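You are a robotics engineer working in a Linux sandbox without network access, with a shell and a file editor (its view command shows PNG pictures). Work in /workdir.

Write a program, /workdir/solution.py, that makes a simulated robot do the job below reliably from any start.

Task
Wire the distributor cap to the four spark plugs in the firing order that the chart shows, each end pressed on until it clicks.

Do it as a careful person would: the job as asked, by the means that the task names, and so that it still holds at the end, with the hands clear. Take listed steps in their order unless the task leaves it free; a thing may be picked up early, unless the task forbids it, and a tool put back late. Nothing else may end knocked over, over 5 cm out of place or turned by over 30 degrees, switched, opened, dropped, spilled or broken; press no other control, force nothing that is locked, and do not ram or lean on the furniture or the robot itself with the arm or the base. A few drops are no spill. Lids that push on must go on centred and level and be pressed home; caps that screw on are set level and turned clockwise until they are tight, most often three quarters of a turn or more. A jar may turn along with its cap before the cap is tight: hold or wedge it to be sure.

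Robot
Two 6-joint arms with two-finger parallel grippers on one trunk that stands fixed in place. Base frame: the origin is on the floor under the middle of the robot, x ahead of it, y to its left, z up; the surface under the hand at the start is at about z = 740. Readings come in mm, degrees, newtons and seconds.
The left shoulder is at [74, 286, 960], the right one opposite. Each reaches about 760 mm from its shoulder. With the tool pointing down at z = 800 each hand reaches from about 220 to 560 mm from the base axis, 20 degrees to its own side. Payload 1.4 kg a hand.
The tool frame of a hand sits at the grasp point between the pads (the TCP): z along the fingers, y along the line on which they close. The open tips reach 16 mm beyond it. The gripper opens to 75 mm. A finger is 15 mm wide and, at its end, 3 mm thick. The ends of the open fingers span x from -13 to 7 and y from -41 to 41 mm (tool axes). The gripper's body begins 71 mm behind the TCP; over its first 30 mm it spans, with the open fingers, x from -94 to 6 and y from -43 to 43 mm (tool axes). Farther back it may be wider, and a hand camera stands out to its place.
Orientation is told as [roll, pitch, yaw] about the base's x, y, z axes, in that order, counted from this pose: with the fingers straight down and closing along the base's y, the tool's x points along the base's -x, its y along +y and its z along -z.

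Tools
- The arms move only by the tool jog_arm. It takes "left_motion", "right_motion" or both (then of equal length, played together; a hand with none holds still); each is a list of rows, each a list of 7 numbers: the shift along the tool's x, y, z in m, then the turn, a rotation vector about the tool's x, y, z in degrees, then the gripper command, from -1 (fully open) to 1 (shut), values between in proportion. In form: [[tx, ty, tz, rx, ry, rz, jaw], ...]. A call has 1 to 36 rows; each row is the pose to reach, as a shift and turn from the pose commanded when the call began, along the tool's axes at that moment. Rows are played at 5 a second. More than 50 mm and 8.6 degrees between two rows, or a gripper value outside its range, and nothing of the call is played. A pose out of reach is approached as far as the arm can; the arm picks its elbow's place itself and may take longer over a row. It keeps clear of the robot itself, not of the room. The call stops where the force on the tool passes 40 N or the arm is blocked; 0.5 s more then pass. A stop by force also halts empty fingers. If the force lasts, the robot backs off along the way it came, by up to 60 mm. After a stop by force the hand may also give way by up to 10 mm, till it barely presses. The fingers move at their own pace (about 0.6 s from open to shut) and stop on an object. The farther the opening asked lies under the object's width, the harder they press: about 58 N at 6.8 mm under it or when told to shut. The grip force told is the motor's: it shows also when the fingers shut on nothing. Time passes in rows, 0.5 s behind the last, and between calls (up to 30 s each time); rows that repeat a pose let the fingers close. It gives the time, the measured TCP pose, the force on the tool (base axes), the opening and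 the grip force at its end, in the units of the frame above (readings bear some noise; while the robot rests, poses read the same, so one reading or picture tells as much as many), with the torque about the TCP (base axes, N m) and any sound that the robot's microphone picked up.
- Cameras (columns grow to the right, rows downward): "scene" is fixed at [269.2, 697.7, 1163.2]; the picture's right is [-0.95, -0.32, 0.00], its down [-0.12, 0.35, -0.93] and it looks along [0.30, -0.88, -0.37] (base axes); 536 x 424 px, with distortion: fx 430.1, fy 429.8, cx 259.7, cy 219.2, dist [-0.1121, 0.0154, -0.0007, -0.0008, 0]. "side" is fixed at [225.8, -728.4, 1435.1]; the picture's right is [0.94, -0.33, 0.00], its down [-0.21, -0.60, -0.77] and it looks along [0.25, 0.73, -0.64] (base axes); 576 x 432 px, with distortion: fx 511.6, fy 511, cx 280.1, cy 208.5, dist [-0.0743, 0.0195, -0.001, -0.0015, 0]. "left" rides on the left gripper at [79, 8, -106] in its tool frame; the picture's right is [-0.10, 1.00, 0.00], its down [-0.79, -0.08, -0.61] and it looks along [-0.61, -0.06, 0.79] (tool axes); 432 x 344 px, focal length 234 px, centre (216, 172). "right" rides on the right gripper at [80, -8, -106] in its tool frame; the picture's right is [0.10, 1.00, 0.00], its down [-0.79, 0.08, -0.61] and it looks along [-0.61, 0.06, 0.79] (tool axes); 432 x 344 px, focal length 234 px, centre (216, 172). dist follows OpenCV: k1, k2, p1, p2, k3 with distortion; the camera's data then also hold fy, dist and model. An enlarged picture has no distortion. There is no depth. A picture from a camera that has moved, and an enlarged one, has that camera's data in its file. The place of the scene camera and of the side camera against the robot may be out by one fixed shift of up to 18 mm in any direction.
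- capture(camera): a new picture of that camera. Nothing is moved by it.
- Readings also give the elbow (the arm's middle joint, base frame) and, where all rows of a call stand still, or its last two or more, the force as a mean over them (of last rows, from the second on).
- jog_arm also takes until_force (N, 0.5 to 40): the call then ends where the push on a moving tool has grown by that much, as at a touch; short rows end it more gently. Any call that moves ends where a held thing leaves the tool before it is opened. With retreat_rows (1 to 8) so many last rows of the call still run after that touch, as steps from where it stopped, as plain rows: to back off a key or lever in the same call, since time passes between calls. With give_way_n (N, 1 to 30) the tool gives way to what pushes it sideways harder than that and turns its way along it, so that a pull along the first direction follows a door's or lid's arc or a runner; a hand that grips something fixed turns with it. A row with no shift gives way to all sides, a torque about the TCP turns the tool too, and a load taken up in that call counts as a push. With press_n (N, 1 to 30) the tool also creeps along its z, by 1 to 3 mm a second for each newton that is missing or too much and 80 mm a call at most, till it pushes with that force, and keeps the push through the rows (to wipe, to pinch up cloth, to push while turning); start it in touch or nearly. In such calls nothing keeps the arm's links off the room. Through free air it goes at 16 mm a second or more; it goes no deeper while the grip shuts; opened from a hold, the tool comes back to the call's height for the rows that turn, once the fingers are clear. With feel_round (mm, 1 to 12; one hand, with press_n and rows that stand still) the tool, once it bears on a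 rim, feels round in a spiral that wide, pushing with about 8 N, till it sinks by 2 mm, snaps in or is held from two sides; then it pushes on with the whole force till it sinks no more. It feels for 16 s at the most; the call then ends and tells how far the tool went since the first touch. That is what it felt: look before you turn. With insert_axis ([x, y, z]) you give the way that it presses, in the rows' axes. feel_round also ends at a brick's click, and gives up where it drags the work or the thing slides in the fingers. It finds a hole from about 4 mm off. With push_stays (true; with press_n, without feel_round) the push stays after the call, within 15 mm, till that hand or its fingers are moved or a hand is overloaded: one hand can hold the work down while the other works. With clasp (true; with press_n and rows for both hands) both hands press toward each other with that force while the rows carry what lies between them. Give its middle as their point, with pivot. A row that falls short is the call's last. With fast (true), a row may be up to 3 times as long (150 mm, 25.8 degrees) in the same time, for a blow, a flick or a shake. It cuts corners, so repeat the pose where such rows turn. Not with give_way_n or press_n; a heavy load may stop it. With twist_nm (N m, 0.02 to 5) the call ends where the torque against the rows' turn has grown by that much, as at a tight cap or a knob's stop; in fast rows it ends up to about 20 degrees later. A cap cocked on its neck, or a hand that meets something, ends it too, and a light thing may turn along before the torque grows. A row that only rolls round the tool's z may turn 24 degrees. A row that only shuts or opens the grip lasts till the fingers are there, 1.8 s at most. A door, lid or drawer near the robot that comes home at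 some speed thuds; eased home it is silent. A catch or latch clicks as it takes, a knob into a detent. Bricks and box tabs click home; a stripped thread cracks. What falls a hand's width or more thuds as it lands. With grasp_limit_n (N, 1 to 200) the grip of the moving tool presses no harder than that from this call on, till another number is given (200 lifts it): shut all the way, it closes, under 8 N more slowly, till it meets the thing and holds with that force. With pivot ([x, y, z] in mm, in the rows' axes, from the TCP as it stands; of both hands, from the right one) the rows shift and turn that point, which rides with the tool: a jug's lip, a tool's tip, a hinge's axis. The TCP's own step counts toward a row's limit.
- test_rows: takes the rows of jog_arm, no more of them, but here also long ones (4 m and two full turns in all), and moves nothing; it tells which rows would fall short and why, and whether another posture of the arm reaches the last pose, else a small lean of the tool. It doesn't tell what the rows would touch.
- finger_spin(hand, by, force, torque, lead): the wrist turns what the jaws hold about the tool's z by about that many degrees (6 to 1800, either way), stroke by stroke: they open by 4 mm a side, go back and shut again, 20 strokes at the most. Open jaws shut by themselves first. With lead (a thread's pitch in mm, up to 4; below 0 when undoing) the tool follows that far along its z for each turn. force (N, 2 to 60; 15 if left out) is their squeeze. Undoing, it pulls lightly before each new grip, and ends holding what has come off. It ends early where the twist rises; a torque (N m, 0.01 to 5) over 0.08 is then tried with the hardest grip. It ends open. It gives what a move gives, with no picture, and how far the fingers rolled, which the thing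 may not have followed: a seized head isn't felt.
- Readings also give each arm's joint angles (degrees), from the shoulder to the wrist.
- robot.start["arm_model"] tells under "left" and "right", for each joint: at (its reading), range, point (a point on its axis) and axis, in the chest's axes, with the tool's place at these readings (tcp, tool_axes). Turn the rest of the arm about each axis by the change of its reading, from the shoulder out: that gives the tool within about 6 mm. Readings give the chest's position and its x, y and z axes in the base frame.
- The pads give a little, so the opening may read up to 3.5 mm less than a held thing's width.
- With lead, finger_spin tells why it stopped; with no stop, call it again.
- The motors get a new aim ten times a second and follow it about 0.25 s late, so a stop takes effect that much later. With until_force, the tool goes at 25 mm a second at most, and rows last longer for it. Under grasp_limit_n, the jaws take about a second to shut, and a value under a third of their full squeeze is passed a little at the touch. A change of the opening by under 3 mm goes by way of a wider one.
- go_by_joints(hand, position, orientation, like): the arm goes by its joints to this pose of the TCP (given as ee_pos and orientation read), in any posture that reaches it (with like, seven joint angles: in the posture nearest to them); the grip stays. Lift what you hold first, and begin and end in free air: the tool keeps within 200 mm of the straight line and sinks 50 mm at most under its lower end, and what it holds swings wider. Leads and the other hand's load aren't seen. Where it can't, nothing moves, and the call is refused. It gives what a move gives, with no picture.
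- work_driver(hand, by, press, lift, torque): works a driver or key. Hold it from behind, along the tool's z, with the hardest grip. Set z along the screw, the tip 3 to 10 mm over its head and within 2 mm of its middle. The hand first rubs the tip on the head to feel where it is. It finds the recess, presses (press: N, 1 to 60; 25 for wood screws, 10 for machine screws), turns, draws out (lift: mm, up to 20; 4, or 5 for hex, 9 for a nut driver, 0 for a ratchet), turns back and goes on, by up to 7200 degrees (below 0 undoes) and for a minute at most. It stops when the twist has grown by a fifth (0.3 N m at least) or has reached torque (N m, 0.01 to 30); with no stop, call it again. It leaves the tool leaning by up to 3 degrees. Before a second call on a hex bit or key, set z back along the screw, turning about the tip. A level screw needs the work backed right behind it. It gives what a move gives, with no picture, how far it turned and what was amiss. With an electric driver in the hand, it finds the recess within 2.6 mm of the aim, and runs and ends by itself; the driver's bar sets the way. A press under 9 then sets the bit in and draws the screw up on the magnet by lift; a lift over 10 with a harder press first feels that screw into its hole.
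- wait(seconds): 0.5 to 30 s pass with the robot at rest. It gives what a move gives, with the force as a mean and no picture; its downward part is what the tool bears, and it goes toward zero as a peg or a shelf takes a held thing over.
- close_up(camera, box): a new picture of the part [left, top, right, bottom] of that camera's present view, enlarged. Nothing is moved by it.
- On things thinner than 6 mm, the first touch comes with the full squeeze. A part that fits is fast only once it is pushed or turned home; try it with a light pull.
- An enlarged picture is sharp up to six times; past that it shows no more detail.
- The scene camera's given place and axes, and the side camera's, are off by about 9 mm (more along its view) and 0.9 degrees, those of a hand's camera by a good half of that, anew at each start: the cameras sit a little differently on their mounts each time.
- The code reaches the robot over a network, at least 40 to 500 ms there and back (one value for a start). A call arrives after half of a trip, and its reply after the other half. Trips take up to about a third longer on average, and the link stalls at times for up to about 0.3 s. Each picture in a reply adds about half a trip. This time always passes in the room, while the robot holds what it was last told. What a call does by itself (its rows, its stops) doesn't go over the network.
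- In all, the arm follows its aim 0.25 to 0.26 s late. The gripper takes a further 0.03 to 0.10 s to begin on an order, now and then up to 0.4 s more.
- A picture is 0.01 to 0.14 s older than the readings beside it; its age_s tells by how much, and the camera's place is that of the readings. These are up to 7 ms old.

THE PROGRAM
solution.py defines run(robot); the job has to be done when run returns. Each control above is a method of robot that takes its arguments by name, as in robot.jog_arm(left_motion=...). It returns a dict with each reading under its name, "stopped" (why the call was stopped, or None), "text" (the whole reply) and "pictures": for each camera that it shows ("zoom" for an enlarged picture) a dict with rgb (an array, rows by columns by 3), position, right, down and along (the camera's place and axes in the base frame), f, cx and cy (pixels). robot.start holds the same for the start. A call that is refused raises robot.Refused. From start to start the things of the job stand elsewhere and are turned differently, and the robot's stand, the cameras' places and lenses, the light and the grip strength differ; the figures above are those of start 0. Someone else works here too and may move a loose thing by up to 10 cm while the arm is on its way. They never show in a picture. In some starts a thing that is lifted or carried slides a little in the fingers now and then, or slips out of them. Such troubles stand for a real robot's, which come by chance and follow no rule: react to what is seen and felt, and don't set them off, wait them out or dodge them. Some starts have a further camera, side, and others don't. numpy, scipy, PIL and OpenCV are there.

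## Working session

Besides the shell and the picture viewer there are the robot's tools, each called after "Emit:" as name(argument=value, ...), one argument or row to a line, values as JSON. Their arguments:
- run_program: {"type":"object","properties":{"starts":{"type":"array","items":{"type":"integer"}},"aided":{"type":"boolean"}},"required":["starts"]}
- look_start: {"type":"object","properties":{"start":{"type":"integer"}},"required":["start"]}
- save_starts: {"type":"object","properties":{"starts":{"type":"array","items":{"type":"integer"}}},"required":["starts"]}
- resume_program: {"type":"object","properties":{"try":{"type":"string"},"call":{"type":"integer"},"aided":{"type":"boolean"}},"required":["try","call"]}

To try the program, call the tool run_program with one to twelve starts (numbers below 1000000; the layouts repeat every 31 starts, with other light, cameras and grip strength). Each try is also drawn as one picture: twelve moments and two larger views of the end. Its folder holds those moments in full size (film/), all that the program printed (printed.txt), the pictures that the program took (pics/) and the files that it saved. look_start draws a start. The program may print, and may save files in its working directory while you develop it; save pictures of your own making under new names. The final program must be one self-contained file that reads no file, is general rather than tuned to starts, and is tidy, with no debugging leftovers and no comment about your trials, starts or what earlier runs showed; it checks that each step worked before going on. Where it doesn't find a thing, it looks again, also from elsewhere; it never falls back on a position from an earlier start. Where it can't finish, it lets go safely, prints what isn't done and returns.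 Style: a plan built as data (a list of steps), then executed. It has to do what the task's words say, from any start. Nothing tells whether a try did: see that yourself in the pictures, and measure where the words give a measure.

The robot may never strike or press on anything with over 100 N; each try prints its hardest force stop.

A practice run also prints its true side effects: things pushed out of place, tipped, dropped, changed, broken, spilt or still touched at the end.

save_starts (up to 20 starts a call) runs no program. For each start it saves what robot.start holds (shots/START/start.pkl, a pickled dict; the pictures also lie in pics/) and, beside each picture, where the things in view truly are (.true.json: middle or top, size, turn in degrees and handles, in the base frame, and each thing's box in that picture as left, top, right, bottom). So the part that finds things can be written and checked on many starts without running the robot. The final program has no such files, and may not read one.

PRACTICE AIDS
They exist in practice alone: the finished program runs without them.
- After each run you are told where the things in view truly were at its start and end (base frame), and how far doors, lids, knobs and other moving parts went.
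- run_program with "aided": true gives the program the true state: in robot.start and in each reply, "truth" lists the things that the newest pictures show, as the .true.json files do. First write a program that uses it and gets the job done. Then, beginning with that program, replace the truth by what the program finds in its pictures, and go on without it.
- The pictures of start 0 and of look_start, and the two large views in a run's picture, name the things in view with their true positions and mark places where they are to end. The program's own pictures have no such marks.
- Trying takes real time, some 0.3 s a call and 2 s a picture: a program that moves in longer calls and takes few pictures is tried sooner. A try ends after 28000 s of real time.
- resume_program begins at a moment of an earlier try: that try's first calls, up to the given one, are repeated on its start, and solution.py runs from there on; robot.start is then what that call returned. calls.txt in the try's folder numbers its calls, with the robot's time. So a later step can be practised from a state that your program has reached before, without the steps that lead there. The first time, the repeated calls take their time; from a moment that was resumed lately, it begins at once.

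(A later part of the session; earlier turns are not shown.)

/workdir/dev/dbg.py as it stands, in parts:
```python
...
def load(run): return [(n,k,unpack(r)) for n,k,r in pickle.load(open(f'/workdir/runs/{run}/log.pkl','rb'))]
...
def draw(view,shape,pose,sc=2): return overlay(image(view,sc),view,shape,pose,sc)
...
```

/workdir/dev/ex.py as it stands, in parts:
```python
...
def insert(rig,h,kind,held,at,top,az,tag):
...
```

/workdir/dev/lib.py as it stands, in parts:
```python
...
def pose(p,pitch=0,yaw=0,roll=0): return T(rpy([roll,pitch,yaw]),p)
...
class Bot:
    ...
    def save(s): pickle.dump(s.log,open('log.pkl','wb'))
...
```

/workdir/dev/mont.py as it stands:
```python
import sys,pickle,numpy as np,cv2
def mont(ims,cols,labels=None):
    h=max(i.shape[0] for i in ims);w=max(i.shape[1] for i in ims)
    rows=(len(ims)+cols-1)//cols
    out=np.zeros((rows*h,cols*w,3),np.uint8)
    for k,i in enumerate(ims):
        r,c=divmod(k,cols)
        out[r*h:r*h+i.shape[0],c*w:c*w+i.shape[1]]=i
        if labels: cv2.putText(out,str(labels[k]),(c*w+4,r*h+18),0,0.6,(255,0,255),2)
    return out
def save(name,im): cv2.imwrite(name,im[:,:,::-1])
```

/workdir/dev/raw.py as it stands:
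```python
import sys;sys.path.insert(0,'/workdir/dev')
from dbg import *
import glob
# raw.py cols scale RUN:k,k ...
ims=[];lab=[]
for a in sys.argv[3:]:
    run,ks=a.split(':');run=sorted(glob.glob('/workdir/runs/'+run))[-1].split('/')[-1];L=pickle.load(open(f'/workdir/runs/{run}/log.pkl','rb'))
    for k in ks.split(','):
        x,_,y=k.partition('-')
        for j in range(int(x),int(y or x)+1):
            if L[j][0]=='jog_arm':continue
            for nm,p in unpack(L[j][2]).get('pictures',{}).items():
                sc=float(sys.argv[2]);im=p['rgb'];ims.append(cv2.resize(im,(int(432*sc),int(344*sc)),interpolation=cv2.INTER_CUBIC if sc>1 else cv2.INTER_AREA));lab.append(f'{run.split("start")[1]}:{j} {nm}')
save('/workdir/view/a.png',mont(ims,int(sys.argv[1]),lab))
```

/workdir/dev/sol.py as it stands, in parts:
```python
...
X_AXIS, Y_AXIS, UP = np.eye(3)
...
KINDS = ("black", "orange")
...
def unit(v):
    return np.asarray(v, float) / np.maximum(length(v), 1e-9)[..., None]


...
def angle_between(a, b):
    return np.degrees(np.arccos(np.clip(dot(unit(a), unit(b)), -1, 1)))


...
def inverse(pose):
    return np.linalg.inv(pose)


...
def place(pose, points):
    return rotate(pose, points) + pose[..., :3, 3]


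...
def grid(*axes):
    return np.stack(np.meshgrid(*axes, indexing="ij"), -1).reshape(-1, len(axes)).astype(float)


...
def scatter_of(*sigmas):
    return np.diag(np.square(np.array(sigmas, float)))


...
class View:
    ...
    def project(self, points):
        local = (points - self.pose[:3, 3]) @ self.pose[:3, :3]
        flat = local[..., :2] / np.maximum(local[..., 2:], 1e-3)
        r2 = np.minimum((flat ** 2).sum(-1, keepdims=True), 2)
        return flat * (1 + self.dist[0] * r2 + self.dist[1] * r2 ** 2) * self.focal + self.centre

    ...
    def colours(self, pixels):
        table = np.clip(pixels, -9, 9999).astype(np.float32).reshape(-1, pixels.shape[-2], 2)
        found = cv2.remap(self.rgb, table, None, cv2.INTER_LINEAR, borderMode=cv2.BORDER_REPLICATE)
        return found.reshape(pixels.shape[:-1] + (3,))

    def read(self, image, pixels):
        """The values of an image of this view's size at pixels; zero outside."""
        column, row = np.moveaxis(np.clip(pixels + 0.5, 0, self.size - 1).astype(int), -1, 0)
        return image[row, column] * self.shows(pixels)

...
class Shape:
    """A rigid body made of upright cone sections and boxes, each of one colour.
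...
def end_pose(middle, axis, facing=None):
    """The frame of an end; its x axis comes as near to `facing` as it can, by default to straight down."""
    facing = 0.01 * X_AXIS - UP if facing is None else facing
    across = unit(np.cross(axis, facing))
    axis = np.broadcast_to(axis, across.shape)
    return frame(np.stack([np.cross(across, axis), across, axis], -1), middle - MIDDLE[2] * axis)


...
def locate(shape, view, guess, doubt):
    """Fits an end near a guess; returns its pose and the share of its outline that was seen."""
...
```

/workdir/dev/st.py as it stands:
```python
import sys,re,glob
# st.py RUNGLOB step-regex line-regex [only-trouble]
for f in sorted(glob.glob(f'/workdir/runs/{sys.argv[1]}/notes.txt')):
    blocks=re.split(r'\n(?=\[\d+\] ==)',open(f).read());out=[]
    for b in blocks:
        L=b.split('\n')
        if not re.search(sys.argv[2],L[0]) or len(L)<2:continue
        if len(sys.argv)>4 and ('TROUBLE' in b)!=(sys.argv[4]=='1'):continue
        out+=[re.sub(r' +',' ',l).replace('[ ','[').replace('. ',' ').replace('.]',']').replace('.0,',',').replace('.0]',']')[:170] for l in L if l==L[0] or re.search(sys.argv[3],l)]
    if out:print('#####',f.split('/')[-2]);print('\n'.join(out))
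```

```bash
cd /workdir; export OMP_NUM_THREADS=1; cat > dev/t28.py <<'EOF'
import sys,glob;sys.path.insert(0,'/workdir/dev')
from dbg import *
C=pickle.load(open('/tmp/held.pkl','rb'))
for c in C:
    v=c['views'][0];v.rgb=v.rgb.astype(np.float32);v.glare=v.glare.astype(np.float32)
    up=c['tool'][:3,:3].T@UP;c['sup']=np.degrees(np.arctan2(-up[0],-up[2]));c['side']=np.degrees(np.arcsin(up[1]))
    c['est']=angle_between((inverse(c['tool'])@c['found'])[:3,2],-UP);c['g']=angle_between((inverse(c['tool'])@c['guess'])[:3,2],-UP)
for c in C:
    N=[d for d in C if d['run']==c['run'] and d['hand']==c['hand'] and d['kind']==c['kind'] and abs(d['calls'][-1]-c['calls'][-1])<20]
    S=np.arange(40,95,.5);e=sum((np.hypot(S-d['sup'],1.0)-d['t']['tilt'])**2*(3 if d is c else 1) for d in N)+0.01*(S-c['est'])**2
    c['true']=S[e.argmin()]
def lean(v,E): return 90-angle_between(v.pose[:3,3]-E[:3,3],E[:3,2])
def posed(c,s):
    H=inverse(c['tool'])@c['found'];a=np.radians(s);return c['tool']@end_pose(H[:3,3]+23*np.array([-np.sin(a),0,-np.cos(a)]),np.array([-np.sin(a),0,-np.cos(a)]),UP)
if __name__=='__main__':
  for k in KINDS:
    e=np.array([c['est']-c['true'] for c in C if c['kind']==k and c['support']>.3]);print(k,len(e),np.percentile(e,[1,5,25,50,75,95,99]))
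    e=np.array([c['g']-c['true'] for c in C if c['kind']==k and c['support']>.3]);print(' guess',np.percentile(e,[1,5,25,50,75,95,99]))
  R=[]
  for c in C:
    if c['kind']!='orange' or c['support']<.4:continue
    v=c['views'][0];E=c['found'];col=v.colours(v.project(place(E,grid((0,),(-3,0,3),(0,4.5)))))[:,0].reshape(3,2).mean(0)
    R.append([lean(v,posed(c,c['true'])),lean(v,E),col[0]/col[1],col[1]])
  R=np.array(R)
  for a in range(-16,16,2):
    m=(R[:,0]>=a)&(R[:,0]<a+2)
    if m.any():print(a,m.sum(),'ratio',np.percentile(R[m,2],[0,10,50,90,100]).round(2).tolist(),'est',np.percentile(R[m,1],[0,10,50,90,100]))
EOF
python3 dev/t28.py
```

```text
black 449 [-6.7 -3.  -0.2  0.3  1.4  3.7  4.3]
 guess [-7.3 -3.7 -0.2  0.2  1.3  3.7  4.6]
orange 510 [-21.7 -18.9  -6.5  -1.6  -0.3   1.2   4. ]
 guess [-21.7 -18.9  -6.8  -1.8  -0.5   1.1   4.4]
-14 4 ratio [0.54, 0.54, 0.58, 0.66, 0.69] est [-13.5 -12.8 -11.2  -6.8  -5. ]
-12 79 ratio [0.29, 0.48, 0.54, 0.6, 0.64] est [-11.9 -10.7   6.9  10.4  12.1]
-10 29 ratio [0.31, 0.36, 0.51, 0.63, 1.14] est [-10.4  -9.   -7.4   6.2   7.1]
-8 79 ratio [0.29, 0.36, 0.47, 0.67, 1.06] est [-8.9 -7.2 -5.6  4.8  6. ]
-6 89 ratio [0.23, 0.34, 0.51, 0.82, 1.03] est [-7.7 -6.1 -4.3  3.   3.8]
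-4 46 ratio [0.45, 0.51, 0.7, 0.93, 1.11] est [-8.2 -2.   0.7  3.9  4.8]
-2 98 ratio [0.33, 0.63, 0.81, 0.99, 1.1] est [-3.6 -0.1  0.4  3.2  5.9]
0 48 ratio [0.55, 0.72, 0.93, 0.99, 1.03] est [-0.4  0.   1.2  2.9  4.1]
2 12 ratio [0.71, 0.71, 0.82, 1.02, 1.06] est [1.1 1.2 1.5 4.  4.2]
4 3 ratio [0.56, 0.56, 0.57, 0.74, 0.78] est [-0.   0.1  0.6  1.3  1.4]
```

```bash
cd /workdir; export OMP_NUM_THREADS=1; cat > dev/t29.py <<'EOF'
import sys;sys.path.insert(0,'/workdir/dev')
from t28 import *
O=[c for c in C if c['kind']=='orange' and c['support']>.3]
seen={};P=[]
for c in O:
    k=(c['run'],c['hand'],round(c['true']/3));seen[k]=seen.get(k,0)+1
    if seen[k]<=3:P.append(c)
print(len(P))
def slant(c,E):return angle_between((inverse(c['tool'])@E)[:3,2],-UP)
SC=scatter_of(4,0.8,3,2.5,7,0.01)
def old(c,g): return locate(HELD_ENDS['orange'],c['views'][0],g,SC)
def ratio(v,E):
    col=v.colours(v.project(place(E,grid((0,),(-3,0,3),(0,4.5)))))[:,0].reshape(3,2).mean(0);return col[0]/col[1]
def mirrored(v,E):
    s=unit(v.pose[:3,3]-E[:3,3]);a=E[:3,2];a2=a-2*s*dot(s,a);return end_pose(place(E,MIDDLE),a2,E[:3,0])
def new(c,g):
    v=c['views'][0];E,su=old(c,g);l=lean(v,E);r=ratio(v,E)
    if (l>1 and r<0.85) or (l<-3 and r>0.95): E,su=locate(HELD_ENDS['orange'],v,mirrored(v,E),scatter_of(4,0.8,3,2.5,2,0.01))
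    return E,su
MS=Shape([(col,(0,0),pr) for col,pr in [("other",[(-0.01,8.8),(0,8.8)])]+HELD_PARTS['orange']])
def both(c,g):
    v=c['views'][0];E,su=old(c,g);l=lean(v,E);r=ratio(v,E)
    if (l>1 and r<0.85) or (l<-3 and r>0.95): E=mirrored(v,E)
    return locate(MS,v,E,scatter_of(4,0.8,3,2.5,2.5,0.01))
if __name__=='__main__':
  rng=np.random.default_rng(0);R=[];bad=[]
  for c in P:
    g=posed(c,c['true']+rng.normal()*5);r=[f(c,g) for f in(old,new,both)];R.append([slant(c,E)-c['true'] for E,s in r]+[s for E,s in r]);c['r']=r[1]
  R=np.array(R)
  for k in range(3):print(np.percentile(R[:,k],[0,1,5,25,50,75,95,99,100]),np.percentile(R[:,3+k],[5,50]).round(2).tolist())
  ims=[];lab=[]
  for i in np.argsort(-np.abs(R[:,1]))[:15]:
    c=P[i];v=c['views'][0];ims.append(cv2.resize(draw(v,HELD_ENDS['orange'],c['r'][0],2)[60:560,232:632],(360,450)));lab.append(f"{c['run'][1:3]}/{c['run'][9:]}:{c['calls'][-1]} t{c['true']:.0f} e{R[i,1]:.0f} r{ratio(v,c['r'][0]):.2f}")
  save('/workdir/view/a.png',mont(ims,5,lab))
EOF
time python3 dev/t29.py
```

```text
309
[-15.7 -12.   -6.7  -1.6  -0.3   0.5   4.2   6.   10.9] [0.53, 0.74]
[-45.7 -38.7  -9.1  -1.6  -0.4   0.3   3.    5.8  35.8] [0.5, 0.74]
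[-46.  -38.6 -10.3  -4.8  -2.5  -0.5   1.2   5.6  35.2] [0.31, 0.7]
real	3m46.446s
user	3m24.409s
sys	0m15.653s
```

View /workdir/view/a.png

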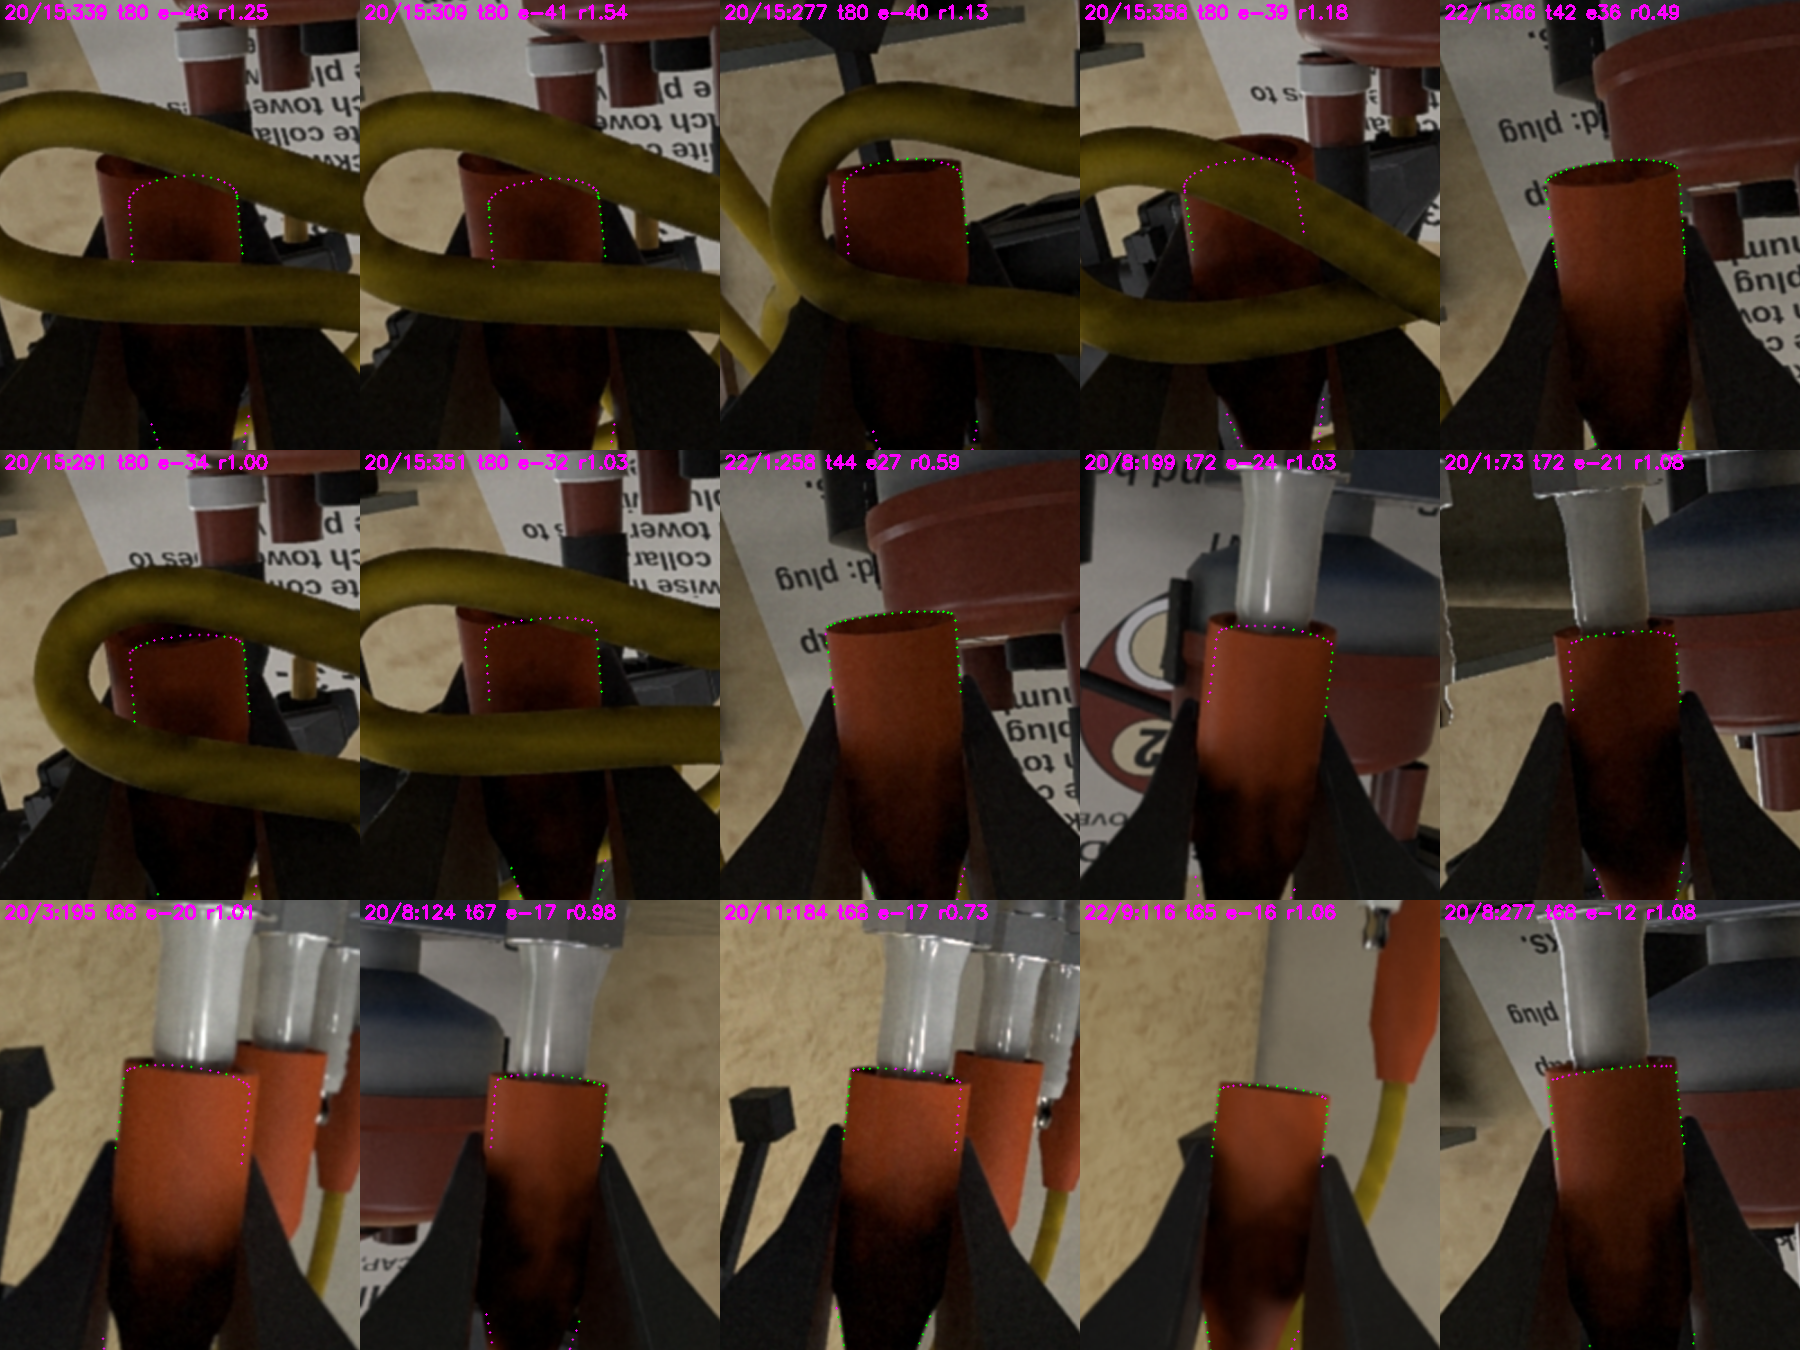

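```bash
cd /workdir; export OMP_NUM_THREADS=1; cat > dev/t30.py <<'EOF'
import sys;sys.path.insert(0,'/workdir/dev')
from t29 import *
def mirrored(v,E):
    s=unit(v.pose[:3,3]-E[:3,3]);a=E[:3,2];a2=a-2*s*dot(s,a);return end_pose(E[:3,3]+23*a2,a2,E[:3,0])
rng=np.random.default_rng(0);R=[];Q=[]
for c in P:
    if c['true']<50 or c['run']=='020_start15' and c['calls'][-1]>270:continue
    v=c['views'][0];g=posed(c,c['true']+rng.normal()*5);E,su=old(c,g);l=lean(v,E);r=ratio(v,E);E2,s2=E,su
    if l>0.5: E2,s2=locate(HELD_ENDS['orange'],v,mirrored(v,E),scatter_of(4,0.8,3,2.5,2,0.01))
    R.append([slant(c,E)-c['true'],slant(c,E2)-c['true'],l,r,su,s2,lean(v,E2)]);c['r']=(E2,s2) if r<.85 else (E,su);Q.append(c)
R=np.array(R)
for thr in(0,.7,.8,.85,.9,2):
    e=np.where(R[:,3]<thr,R[:,1],R[:,0]);print(thr,np.percentile(e,[0,1,5,25,50,75,95,99,100]))
np.set_printoptions(precision=2);print(R[R[:,2]>2.5])
e=np.where(R[:,3]<.85,R[:,1],R[:,0]);ims=[];lab=[]
for i in np.argsort(-np.abs(e))[:15]:
    c=Q[i];v=c['views'][0];ims.append(cv2.resize(draw(v,HELD_ENDS['orange'],c['r'][0],2)[120:680,232:632],(320,450)));lab.append(f"{c['run'][1:3]}/{c['run'][9:]}:{c['calls'][-1]} t{c['true']:.0f} e{e[i]:.0f} r{R[i,3]:.2f}")
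save('/workdir/view/a.png',mont(ims,5,lab))
EOF
time python3 dev/t30.py
```

```text
309
0 [-14.9 -11.3  -5.9  -1.4  -0.4   0.4   3.4   6.   11.5]
0.7 [-9.5 -7.1 -4.5 -1.2 -0.4  0.5  3.6  6.  11.5]
0.8 [-9.5 -7.1 -4.3 -1.2 -0.3  0.5  3.8  6.  11.5]
0.85 [-9.5 -7.1 -4.3 -1.1 -0.3  0.6  3.8  6.  11.5]
0.9 [-9.5 -7.1 -4.3 -1.1 -0.3  0.7  3.8  6.  11.5]
2 [-7.9 -6.3 -3.5 -0.8 -0.1  1.2  4.6  7.3 11.5]
[[ -6.6    4.52   5.91   1.15   0.86   0.43  -5.28]
 [ -3.76   0.19   2.65   0.98   0.82   0.73  -1.24]
 [ -5.44  -0.54   2.63   0.71   0.68   0.61  -2.26]
 [ -0.64   6.35   3.68   1.01   0.82   0.67  -3.27]
 [ -0.6    7.55   4.09   1.02   0.87   0.78  -4.07]
 [ -0.97   7.26   4.4    1.06   0.92   0.67  -3.78]
 [ -3.62   3.46   3.94   1.01   0.75   0.53  -3.1 ]
 [ -8.09   3.14   5.52   0.9    0.58   0.51  -5.83]
 [ -2.89   3.2    2.97   0.85   0.7    0.77  -3.1 ]
 [ -2.48   3.06   2.65   0.75   0.65   0.74  -2.91]
 [ -5.84   0.63   3.49   0.62   0.77   0.71  -2.94]
 [ -4.89   2.88   4.06   0.99   0.68   0.57  -3.69]
 [ -9.48  -1.09   4.31   1.03   0.58   0.48  -4.04]
 [ -7.44  -1.01   2.75   0.53   0.62   0.65  -3.74]
 [ -8.85  -0.86   3.98   0.53   0.68   0.57  -3.94]
 [ -4.19   3.95   4.51   0.99   0.74   0.6   -3.68]
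 [ -3.94   0.98   2.73   0.86   0.78   0.7   -2.14]
 [-11.25  -1.12   4.7    0.62   0.57   0.61  -5.52]
 [-10.53  -5.06   2.62   0.49   0.77   0.75  -2.85]
 [-14.9    0.18   7.88   0.6    0.44   0.69  -6.87]
 [ -5.03   2.03   3.95   0.8    0.64   0.65  -3.33]
 [ -4.32   0.73   2.78   0.68   0.7    0.67  -2.22]
 [ -4.09   6.91   5.5    0.98   0.65   0.49  -5.48]
 [-14.59  -4.54   4.68   0.53   0.5    0.66  -5.43]
 [-14.51   4.57   9.62   0.51   0.56   0.42  -9.55]]
real	1m7.149s
user	0m58.470s
sys	0m6.610s
```

View /workdir/view/a.png

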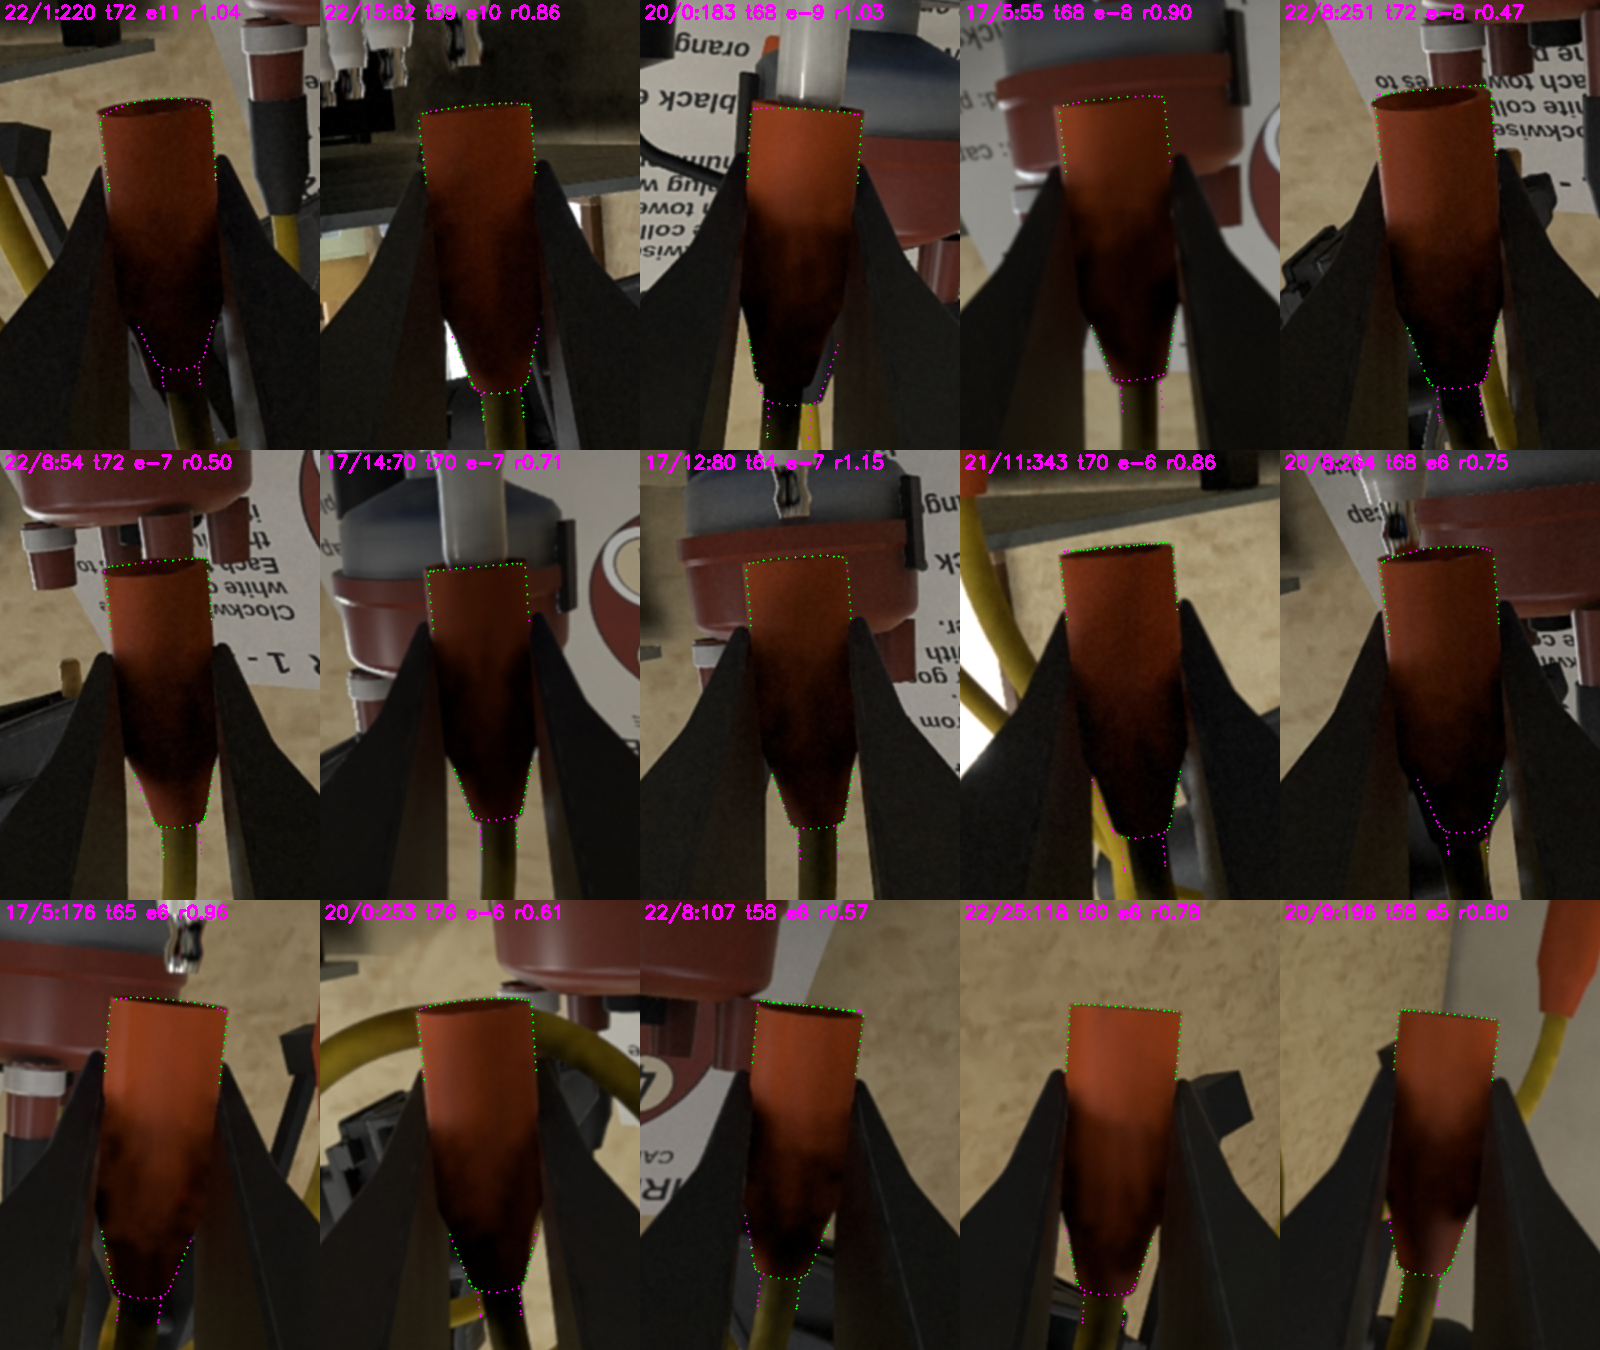

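```bash
cd /workdir; export OMP_NUM_THREADS=1; cat > dev/pr.py <<'EOF'
import sys,re,glob,collections
R=collections.defaultdict(list)
for g in sys.argv[1:]:
  for f in sorted(glob.glob(f'/workdir/runs/{g}/notes.txt')):
    tilt={};n={}
    for b in re.split(r'\n(?=\[\d+\] ==)',open(f).read()):
        m=re.match(r"\[(\d+)\] == (enter|press) \((\d), '(\w+)'\)",b)
        if not m:continue
        k=m[4]
        if m[2]=='enter':
            t=re.findall(r'true \(\[.*?\], (\d+)\)',b);tilt[k]=int(t[-1]) if t else -1;R['enter',k,tilt[k]].append(str(len(re.findall('held',b)))+('X' if 'TROUBLE' in b else ''))
        else: R['press',k,tilt.get(k)].append(str(len(re.findall(r'force \[',b)))+('X' if 'TROUBLE' in b else '' if 'snap' in b else 'q'))
for k in sorted(R):print(k,dict(collections.Counter(R[k])))
EOF
python3 dev/pr.py '022_*' '021_*'
```

```text
('enter', 'black', 0) {'1': 24, '2': 1}
('enter', 'black', 1) {'1': 29}
('enter', 'black', 2) {'1': 2}
('enter', 'black', 3) {'2': 2, '1': 4, '4': 1}
('enter', 'black', 4) {'2': 3, '1': 7}
('enter', 'orange', 0) {'1': 6}
('enter', 'orange', 1) {'1': 25, '3': 1}
('enter', 'orange', 2) {'1': 10}
('enter', 'orange', 3) {'1': 5}
('enter', 'orange', 4) {'1': 4, '3': 1}
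('enter', 'orange', 5) {'1': 1}
('enter', 'orange', 6) {'1': 2}
('enter', 'orange', 7) {'2': 1}
('enter', 'orange', 8) {'1': 1}
('enter', 'orange', 12) {'1': 1, '6X': 1}
('enter', 'orange', 13) {'3': 1}
('enter', 'orange', 14) {'3': 1}
('enter', 'orange', 16) {'1': 1}
('enter', 'orange', 17) {'4': 2, '1': 1, '6X': 1}
('enter', 'orange', 18) {'6X': 1, '5': 1, '3': 1}
('enter', 'orange', 19) {'1': 1, '6X': 1}
('enter', 'orange', 22) {'6X': 1, '2': 1}
('press', 'black', 0) {'1': 25}
('press', 'black', 1) {'1': 29}
('press', 'black', 2) {'1': 2}
('press', 'black', 3) {'1': 4}
('press', 'black', 4) {'1': 8}
('press', 'orange', 0) {'1': 6}
('press', 'orange', 1) {'1': 24, '1X': 1, '3X': 1}
('press', 'orange', 2) {'1': 9, '1X': 1}
('press', 'orange', 3) {'1': 5}
('press', 'orange', 4) {'1': 5}
('press', 'orange', 5) {'1': 1}
('press', 'orange', 6) {'1': 2}
('press', 'orange', 7) {'2X': 1}
('press', 'orange', 8) {'1': 1}
('press', 'orange', 12) {'3X': 1}
('press', 'orange', 13) {'3X': 1}
('press', 'orange', 14) {'3X': 1}
('press', 'orange', 16) {'3X': 1}
('press', 'orange', 17) {'3X': 3}
('press', 'orange', 18) {'3X': 2}
('press', 'orange', 19) {'3X': 1}
('press', 'orange', 22) {'3X': 1}
```

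```bash
cd /workdir; export OMP_NUM_THREADS=1; python3 dev/st.py '022_start12' "(pick_up|share) \(4" 'chose|shut|width|expect|found|tri|look_cl|TROUBLE|!!|minimise \[\S+ \S+ \S+ \S+ \S+ \S+ \S+\]' | cut -c1-150 | head -150
```

```text
##### 022_start12
[128] == pick_up (4,) t 178.8
[134] chose right orange [-232.5 -112.2 9.1] heading 22 cost 6.5
[138] locate look_closely 0.94 step [0.8 0.9 1.8 -0.5 1.7 -0 ] at [325.7 -175 748.5] axis [0.93, 0.38, 0.02]
[142] shut right orange middle in tool [1 1.8 7.9]
[143] width 16.6 slant 105
[145] == share (4,) t 202.9
[148] expect [374.6 77 954.7] [0.22, 0.36, 0.91] true [('b', [378, 15, 993], 47), ('o', [358, 9, 1045], 52)]
[150] tri [381.8 11.4 988.7] [0.26, 0.68, 0.68] tilt 47 miss 5.2
[150] found [381.8 11.4 988.7] [0.26, 0.68, 0.68]
[152] expect [352.1 2.9 990.9] [0.43, 0.61, 0.66] true [('b', [353, 10, 1004], 51), ('o', [325, 3, 1062], 59)]
[154] tri [357.8 9.1 1001 ] [0.52, 0.57, 0.64] tilt 50 miss 9.9
[154] found [357.8 9.1 1001 ] [0.52, 0.57, 0.64]
[156] locate look_closely 0.85 step [1 1.8 0.3 0.7 -0.7 0 ] at [357.1 11 1000.4] axis [0.52, 0.55, 0.65]
[158] locate look_closely 0.83 step [-1.4 0.4 -1.6 0.1 -0.1 0 ] at [355.3 9.7 1000.5] axis [0.52, 0.55, 0.65]
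[160] locate look_closely 0.87 step [-0.9 -0.8 -0.2 -2.3 1.1 -0 ] at [355.3 8.6 1001 ] axis [0.5, 0.59, 0.64]
[160] shut left black middle in tool [-1.1 0.2 1.3]
[161] width 15.4 slant 71
[168] expect [379.8 154.1 924.5] [0.26, -0.36, 0.9] true [('b', [355, 225, 1025], 51)]
[170] tri [380 178 882.8] [0.42, 0.04, 0.91] tilt 25 miss 3.8
[170] found [380 178 882.8] [0.42, 0.04, 0.91]
[172] locate look_closely 0.99 step [2 2.9 0.5 -1.8 -2.4 0 ] at [381.8 181.1 882.5] axis [0.38, 0.07, 0.92]
[174] locate look_closely 0.9 step [0 31 -13.8 -2.2 -4.4 0 ] at [371.3 210.8 869.6] axis [0.3, 0.09, 0.95]
[176] locate look_closely 0.07 step [7.1 -13.1 -1.8 1.5 0.9 0 ] at [381 200 865.7] axis [0.32, 0.07, 0.94]
[177] TROUBLE share (4,) the orange end is not seen well from close by
[180] == share (4,) t 264.2
[183] expect [337.6 122.4 964.6] [0, -0.4, 0.92] true [('b', [357, 188, 1045], 41), ('o', [349, 134, 915], 23)]
[185] tri [351.8 141.2 916.8] [0.36, -0.17, 0.92] tilt 23 miss 7.6
[185] found [351.8 141.2 916.8] [0.36, -0.17, 0.92]
[187] expect [332.3 141.8 900 ] [0.33, -0.23, 0.92] true [('b', [346, 188, 1030], 42)]
[189] tri [332.8 141.9 899.7] [0.33, -0.22, 0.92] tilt 24 miss 4.4
[189] found [332.8 141.9 899.7] [0.33, -0.22, 0.92]
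[191] locate look_closely 0.47 step [-14 20.4 21.6 -3 -3.3 0 ] at [340.4 161.1 925.2] axis [0.31, -0.15, 0.94]
[192] TROUBLE share (4,) the orange end is not seen well from close by
[195] == share (4,) t 291.7
[198] expect [403.7 180.9 868 ] [0.4, -0.29, 0.87] true [('b', [355, 245, 994], 64)]
[200] tri [382.4 214.2 834 ] [0.45, 0.14, 0.88] tilt 28 miss 3.5
[200] found [382.4 214.2 834 ] [0.45, 0.14, 0.88]
[202] locate look_closely 0.95 step [-1.4 -0.4 1 0.3 -0.9 0 ] at [381.9 213.6 835.6] axis [0.44, 0.13, 0.89]
[204] locate look_closely 0.92 step [1.5 -0.4 0.3 1.3 -2.4 -0 ] at [383.4 213.7 835.2] axis [0.41, 0.1, 0.91]
[206] locate look_closely 0.91 step [10.1 2.6 -1.5 -1.9 -0.3 -0 ] at [391 218.2 829.5] axis [0.4, 0.13, 0.91]
[207] !! short ('1', 'the arm would meet the other arm', '11.0') {'right_motion': 2}
[208] locate look_closely 0.9 step [0 0.6 1 0.4 -0 -0 ] at [391.2 218.9 830.4] axis [0.4, 0.13, 0.91]
[209] !! short ('1', 'the arm would meet the other arm', '12.0') {'right_motion': 2}
[210] locate look_closely 0.91 step [0.2 0.2 0.1 0.1 0 0 ] at [391.4 219.2 830.5] axis [0.4, 0.12, 0.91]
[210] TROUBLE share (4,) the hanging orange end did not come between the fingers
[213] == share (4,) t 320.1
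[216] expect [365.6 130.2 954.5] [0.16, -0.33, 0.93] true [('b', [356, 198, 1023], 34), ('o', [373, 144, 901], 21)]
[218] tri [374 146.1 899.4] [0.37, 0.03, 0.93] tilt 22 miss 5.7
[218] found [374 146.1 899.4] [0.37, 0.03, 0.93]
[220] locate look_closely 0.99 step [4.6 9.2 -2 -1.8 -3.2 0 ] at [376.8 155.5 895.9] axis [0.31, 0.06, 0.95]
[222] locate look_closely 0.04 step [-2.6 -3.6 4.9 -0.2 -0.2 -0 ] at [376.6 151.8 901.3] axis [0.31, 0.06, 0.95]
[224] locate look_closely 0.78 step [-1.2 1.1 -2.3 -0 -2.3 0 ] at [363.5 192.4 889.7] axis [0.27, 0.05, 0.96]
[226] locate look_closely 0.03 step [-4.6 -6.1 5.3 0.4 -0.3 -0 ] at [361.7 185.9 896.1] axis [0.27, 0.04, 0.96]
[227] TROUBLE share (4,) the orange end is not seen well from close by
[230] == share (4,) t 347.5
[233] expect [377.1 208.2 865.7] [0.25, -0.43, 0.87] true [('b', [358, 285, 990], 65)]
[235] tri [364 283.4 821.2] [0.49, -0.11, 0.86] tilt 30 miss 9.6
[235] found [364 283.4 821.2] [0.49, -0.11, 0.86]
[237] locate look_closely 0.0 step [-0 -0 0 0 -0 0] at [364 283.4 821.2] axis [0.49, -0.11, 0.86]
[238] TROUBLE share (4,) the orange end is not seen well from close by
[241] == share (4,) t 369.5
[246] TROUBLE share (4,) the hanging end could not be taken, so the lead was laid down
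[247] == pick_up (4,) t 379.9
[253] chose left black [-82.3 187.6 9.4] heading 51 cost 0.0
[258] locate look_closely 0.93 step [-0.2 -0.4 0.8 -0.5 -6 0 ] at [471.7 123 749.3] axis [0.47, 0.87, 0.12]
[261] shut left black middle in tool [-4.5 1.6 10.6]
[262] width 15.2 slant 62
[264] == share (4,) t 401.7
[267] expect [378.5 151.5 918.2] [0.25, -0.34, 0.9] true [('b', [341, 231, 1022], 72)]
[269] tri [330.1 197.1 884.2] [0.62, -0.28, 0.73] tilt 43 miss 3.0
[269] found [330.1 197.1 884.2] [0.62, -0.28, 0.73]
[271] locate look_closely 1.0 step [1.5 1.9 1.6 1.6 -0.1 -0 ] at [332.9 198 884.3] axis [0.61, -0.31, 0.73]
[273] locate look_closely 0.95 step [-10.4 40.6 -15.5 2 3.4 -0 ] at [334.8 242.4 880.1] axis [0.63, -0.36, 0.69]
[275] locate look_closely 0.05 step [1.7 3.4 -4.6 -0.2 0.3 0 ] at [334.5 246.5 875.7] axis [0.63, -0.36, 0.69]
[276] TROUBLE share (4,) the orange end is not seen well from close by
[279] == share (4,) t 429.8
[282] expect [330.4 138.3 950.6] [0, -0.38, 0.92] true [('b', [344, 221, 1031], 61)]
[284] tri [321.1 201.1 895.2] [0.33, -0.36, 0.87] tilt 29 miss 12.7
[284] found [321.1 201.1 895.2] [0.33, -0.36, 0.87]
[286] locate look_closely 0.87 step [-0.7 -2.4 3.4 0.2 5.1 -0 ] at [320.1 198.7 898.5] axis [0.38, -0.42, 0.82]
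[288] locate look_closely 0.75 step [-19.3 16.9 2.5 2.5 1.8 0 ] at [322.4 220.7 911.6] axis [0.37, -0.46, 0.81]
[290] locate look_closely 0.2 step [-6.8 -5.4 2.2 -3.1 3 0 ] at [315.5 220.5 917.4] axis [0.44, -0.46, 0.77]
[291] TROUBLE share (4,) the orange end is not seen well from close by
[294] == share (4,) t 457.2
[297] expect [394 183.4 837.1] [0.38, -0.29, 0.88] true [('b', [334, 252, 970], 85)]
[299] tri [322.7 228.9 815.7] [0.74, -0.15, 0.65] tilt 49 miss 11.3
[299] found [322.7 228.9 815.7] [0.74, -0.15, 0.65]
[301] locate look_closely 0.95 step [3.5 5.6 -8 -4.9 -7.3 0 ] at [320.2 235.2 807.8] axis [0.67, -0.05, 0.74]
[303] locate look_closely 0.03 step [3.8 -1 -3.6 0.7 0.6 -0 ] at [320.5 234.2 802.6] axis [0.68, -0.06, 0.73]
[305] locate look_closely 0.99 step [5.3 -2.4 -3.1 -6.9 -8.6 -0 ] at [294.2 262.3 796.5] axis [0.55, 0.08, 0.83]
[306] !! short ('2', 'the arm would meet the other arm', '18.0') {'right_motion': 5}
[306] TROUBLE share (4,) the arm would meet the other arm
[309] == share (4,) t 483.3
[312] expect [364.5 128.8 957 ] [0.15, -0.33, 0.93] true [('b', [343, 209, 1029], 57)]
[314] found [333.8 181.4 885.5] [0.39, -0.14, 0.91]
[316] locate look_closely 0.89 step [-5.2 7.8 2.8 6.4 13.7 -0.1] at [333.1 190 890.2] axis [0.54, -0.31, 0.78]
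[318] locate look_closely 0.97 step [-9.6 47.4 -10.5 0.6 -0.7 0 ] at [344.1 238.3 888.2] axis [0.53, -0.32, 0.79]
[320] locate look_closely 0.0 step [0 0 -0 -0 -0 -0] at [344.1 238.3 888.2] axis [0.53, -0.32, 0.79]
[321] TROUBLE share (4,) the orange end is not seen well from close by
[324] == share (4,) t 509.7
[327] expect [372 246.8 838.6] [0.23, -0.42, 0.88] true [('b', [348, 332, 972], 85)]
[329] tri [326.7 329.3 814.6] [0.59, -0.48, 0.65] tilt 49 miss 12.0
[329] found [326.7 329.3 814.6] [0.59, -0.48, 0.65]
[331] locate look_closely 0.19 step [-6.6 -3.6 7 -0.1 0.7 0 ] at [325.1 325.8 824.1] axis [0.6, -0.48, 0.64]
[332] TROUBLE share (4,) the orange end is not seen well from close by
[335] == share (4,) t 534.6
[340] TROUBLE share (4,) the hanging end could not be taken, so the lead was laid down
[341] == pick_up (4,) t 545.6
[356] chose right orange [-77.1 -323.4 8.5] heading -1 cost 19.8
[361] locate look_closely 0.99 step [-1.8 0.4 0.3 -0.1 0 0 ] at [476.1 -389.8 749 ] axis [1, -0.03, 0.02]
[365] shut right orange middle in tool [-1.1 0.9 11.1]
[366] width 16.6 slant 78
[368] == share (4,) t 577.1
[371] expect [378.2 75.4 941 ] [0.25, 0.35, 0.9] true [('b', [376, 76, 947], 28), ('o', [357, 6, 1034], 55)]
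[373] tri [378.1 75.2 941 ] [0.28, 0.37, 0.89] tilt 28 miss 7.9
[373] found [378.1 75.2 941 ] [0.28, 0.37, 0.89]
[375] locate look_closely 0.91 step [-0.2 0.9 1.1 2.8 -0 0 ] at [377.6 76 942.1] axis [0.32, 0.34, 0.88]
[377] locate look_closely 0.89 step [-0.6 -0.1 0.5 -0.2 -0 0 ] at [377.5 75.7 942.9] axis [0.32, 0.34, 0.88]
[379] locate look_closely 0.91 step [-0.4 -0.8 0.3 -1.5 0 -0 ] at [377.9 75 943.4] axis [0.3, 0.36, 0.88]
[379] shut left black middle in tool [-2.2 -1 0.1]
[380] width 15.7 slant 72
[387] expect [382.7 157.6 924.1] [0.26, -0.36, 0.89] true [('b', [355, 230, 1027], 51), ('o', [401, 168, 916], 27)]
[389] tri [399.9 172 911.6] [0.19, -0.44, 0.88] tilt 29 miss 26.8
[389] found [406.3 169.7 917.3] [0.28, -0.38, 0.88]
[391] locate look_closely 0.96 step [0.8 -2.5 0.5 -0.4 -0.5 -0 ] at [404.9 167.4 917.4] axis [0.28, -0.37, 0.89]
[393] locate look_closely 0.92 step [0.7 -0.7 0.1 2.2 -0.4 0 ] at [404.7 166.5 917.1] axis [0.24, -0.39, 0.89]
[395] locate look_closely 0.92 step [-0.3 0.6 0.9 -3.3 0.4 0 ] at [405.3 166.7 918.1] axis [0.29, -0.36, 0.89]
[395] shut right orange middle in tool [-4.4 1.9 0.4]
[396] width 16.6 slant 71
```

```bash
cd /workdir; export OMP_NUM_THREADS=1; python3 dev/raw.py 5 0.85 '022_start12:129,130,136,149,150,169-177,184,185,199-206,217-224'
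```

```text
(no output)
```

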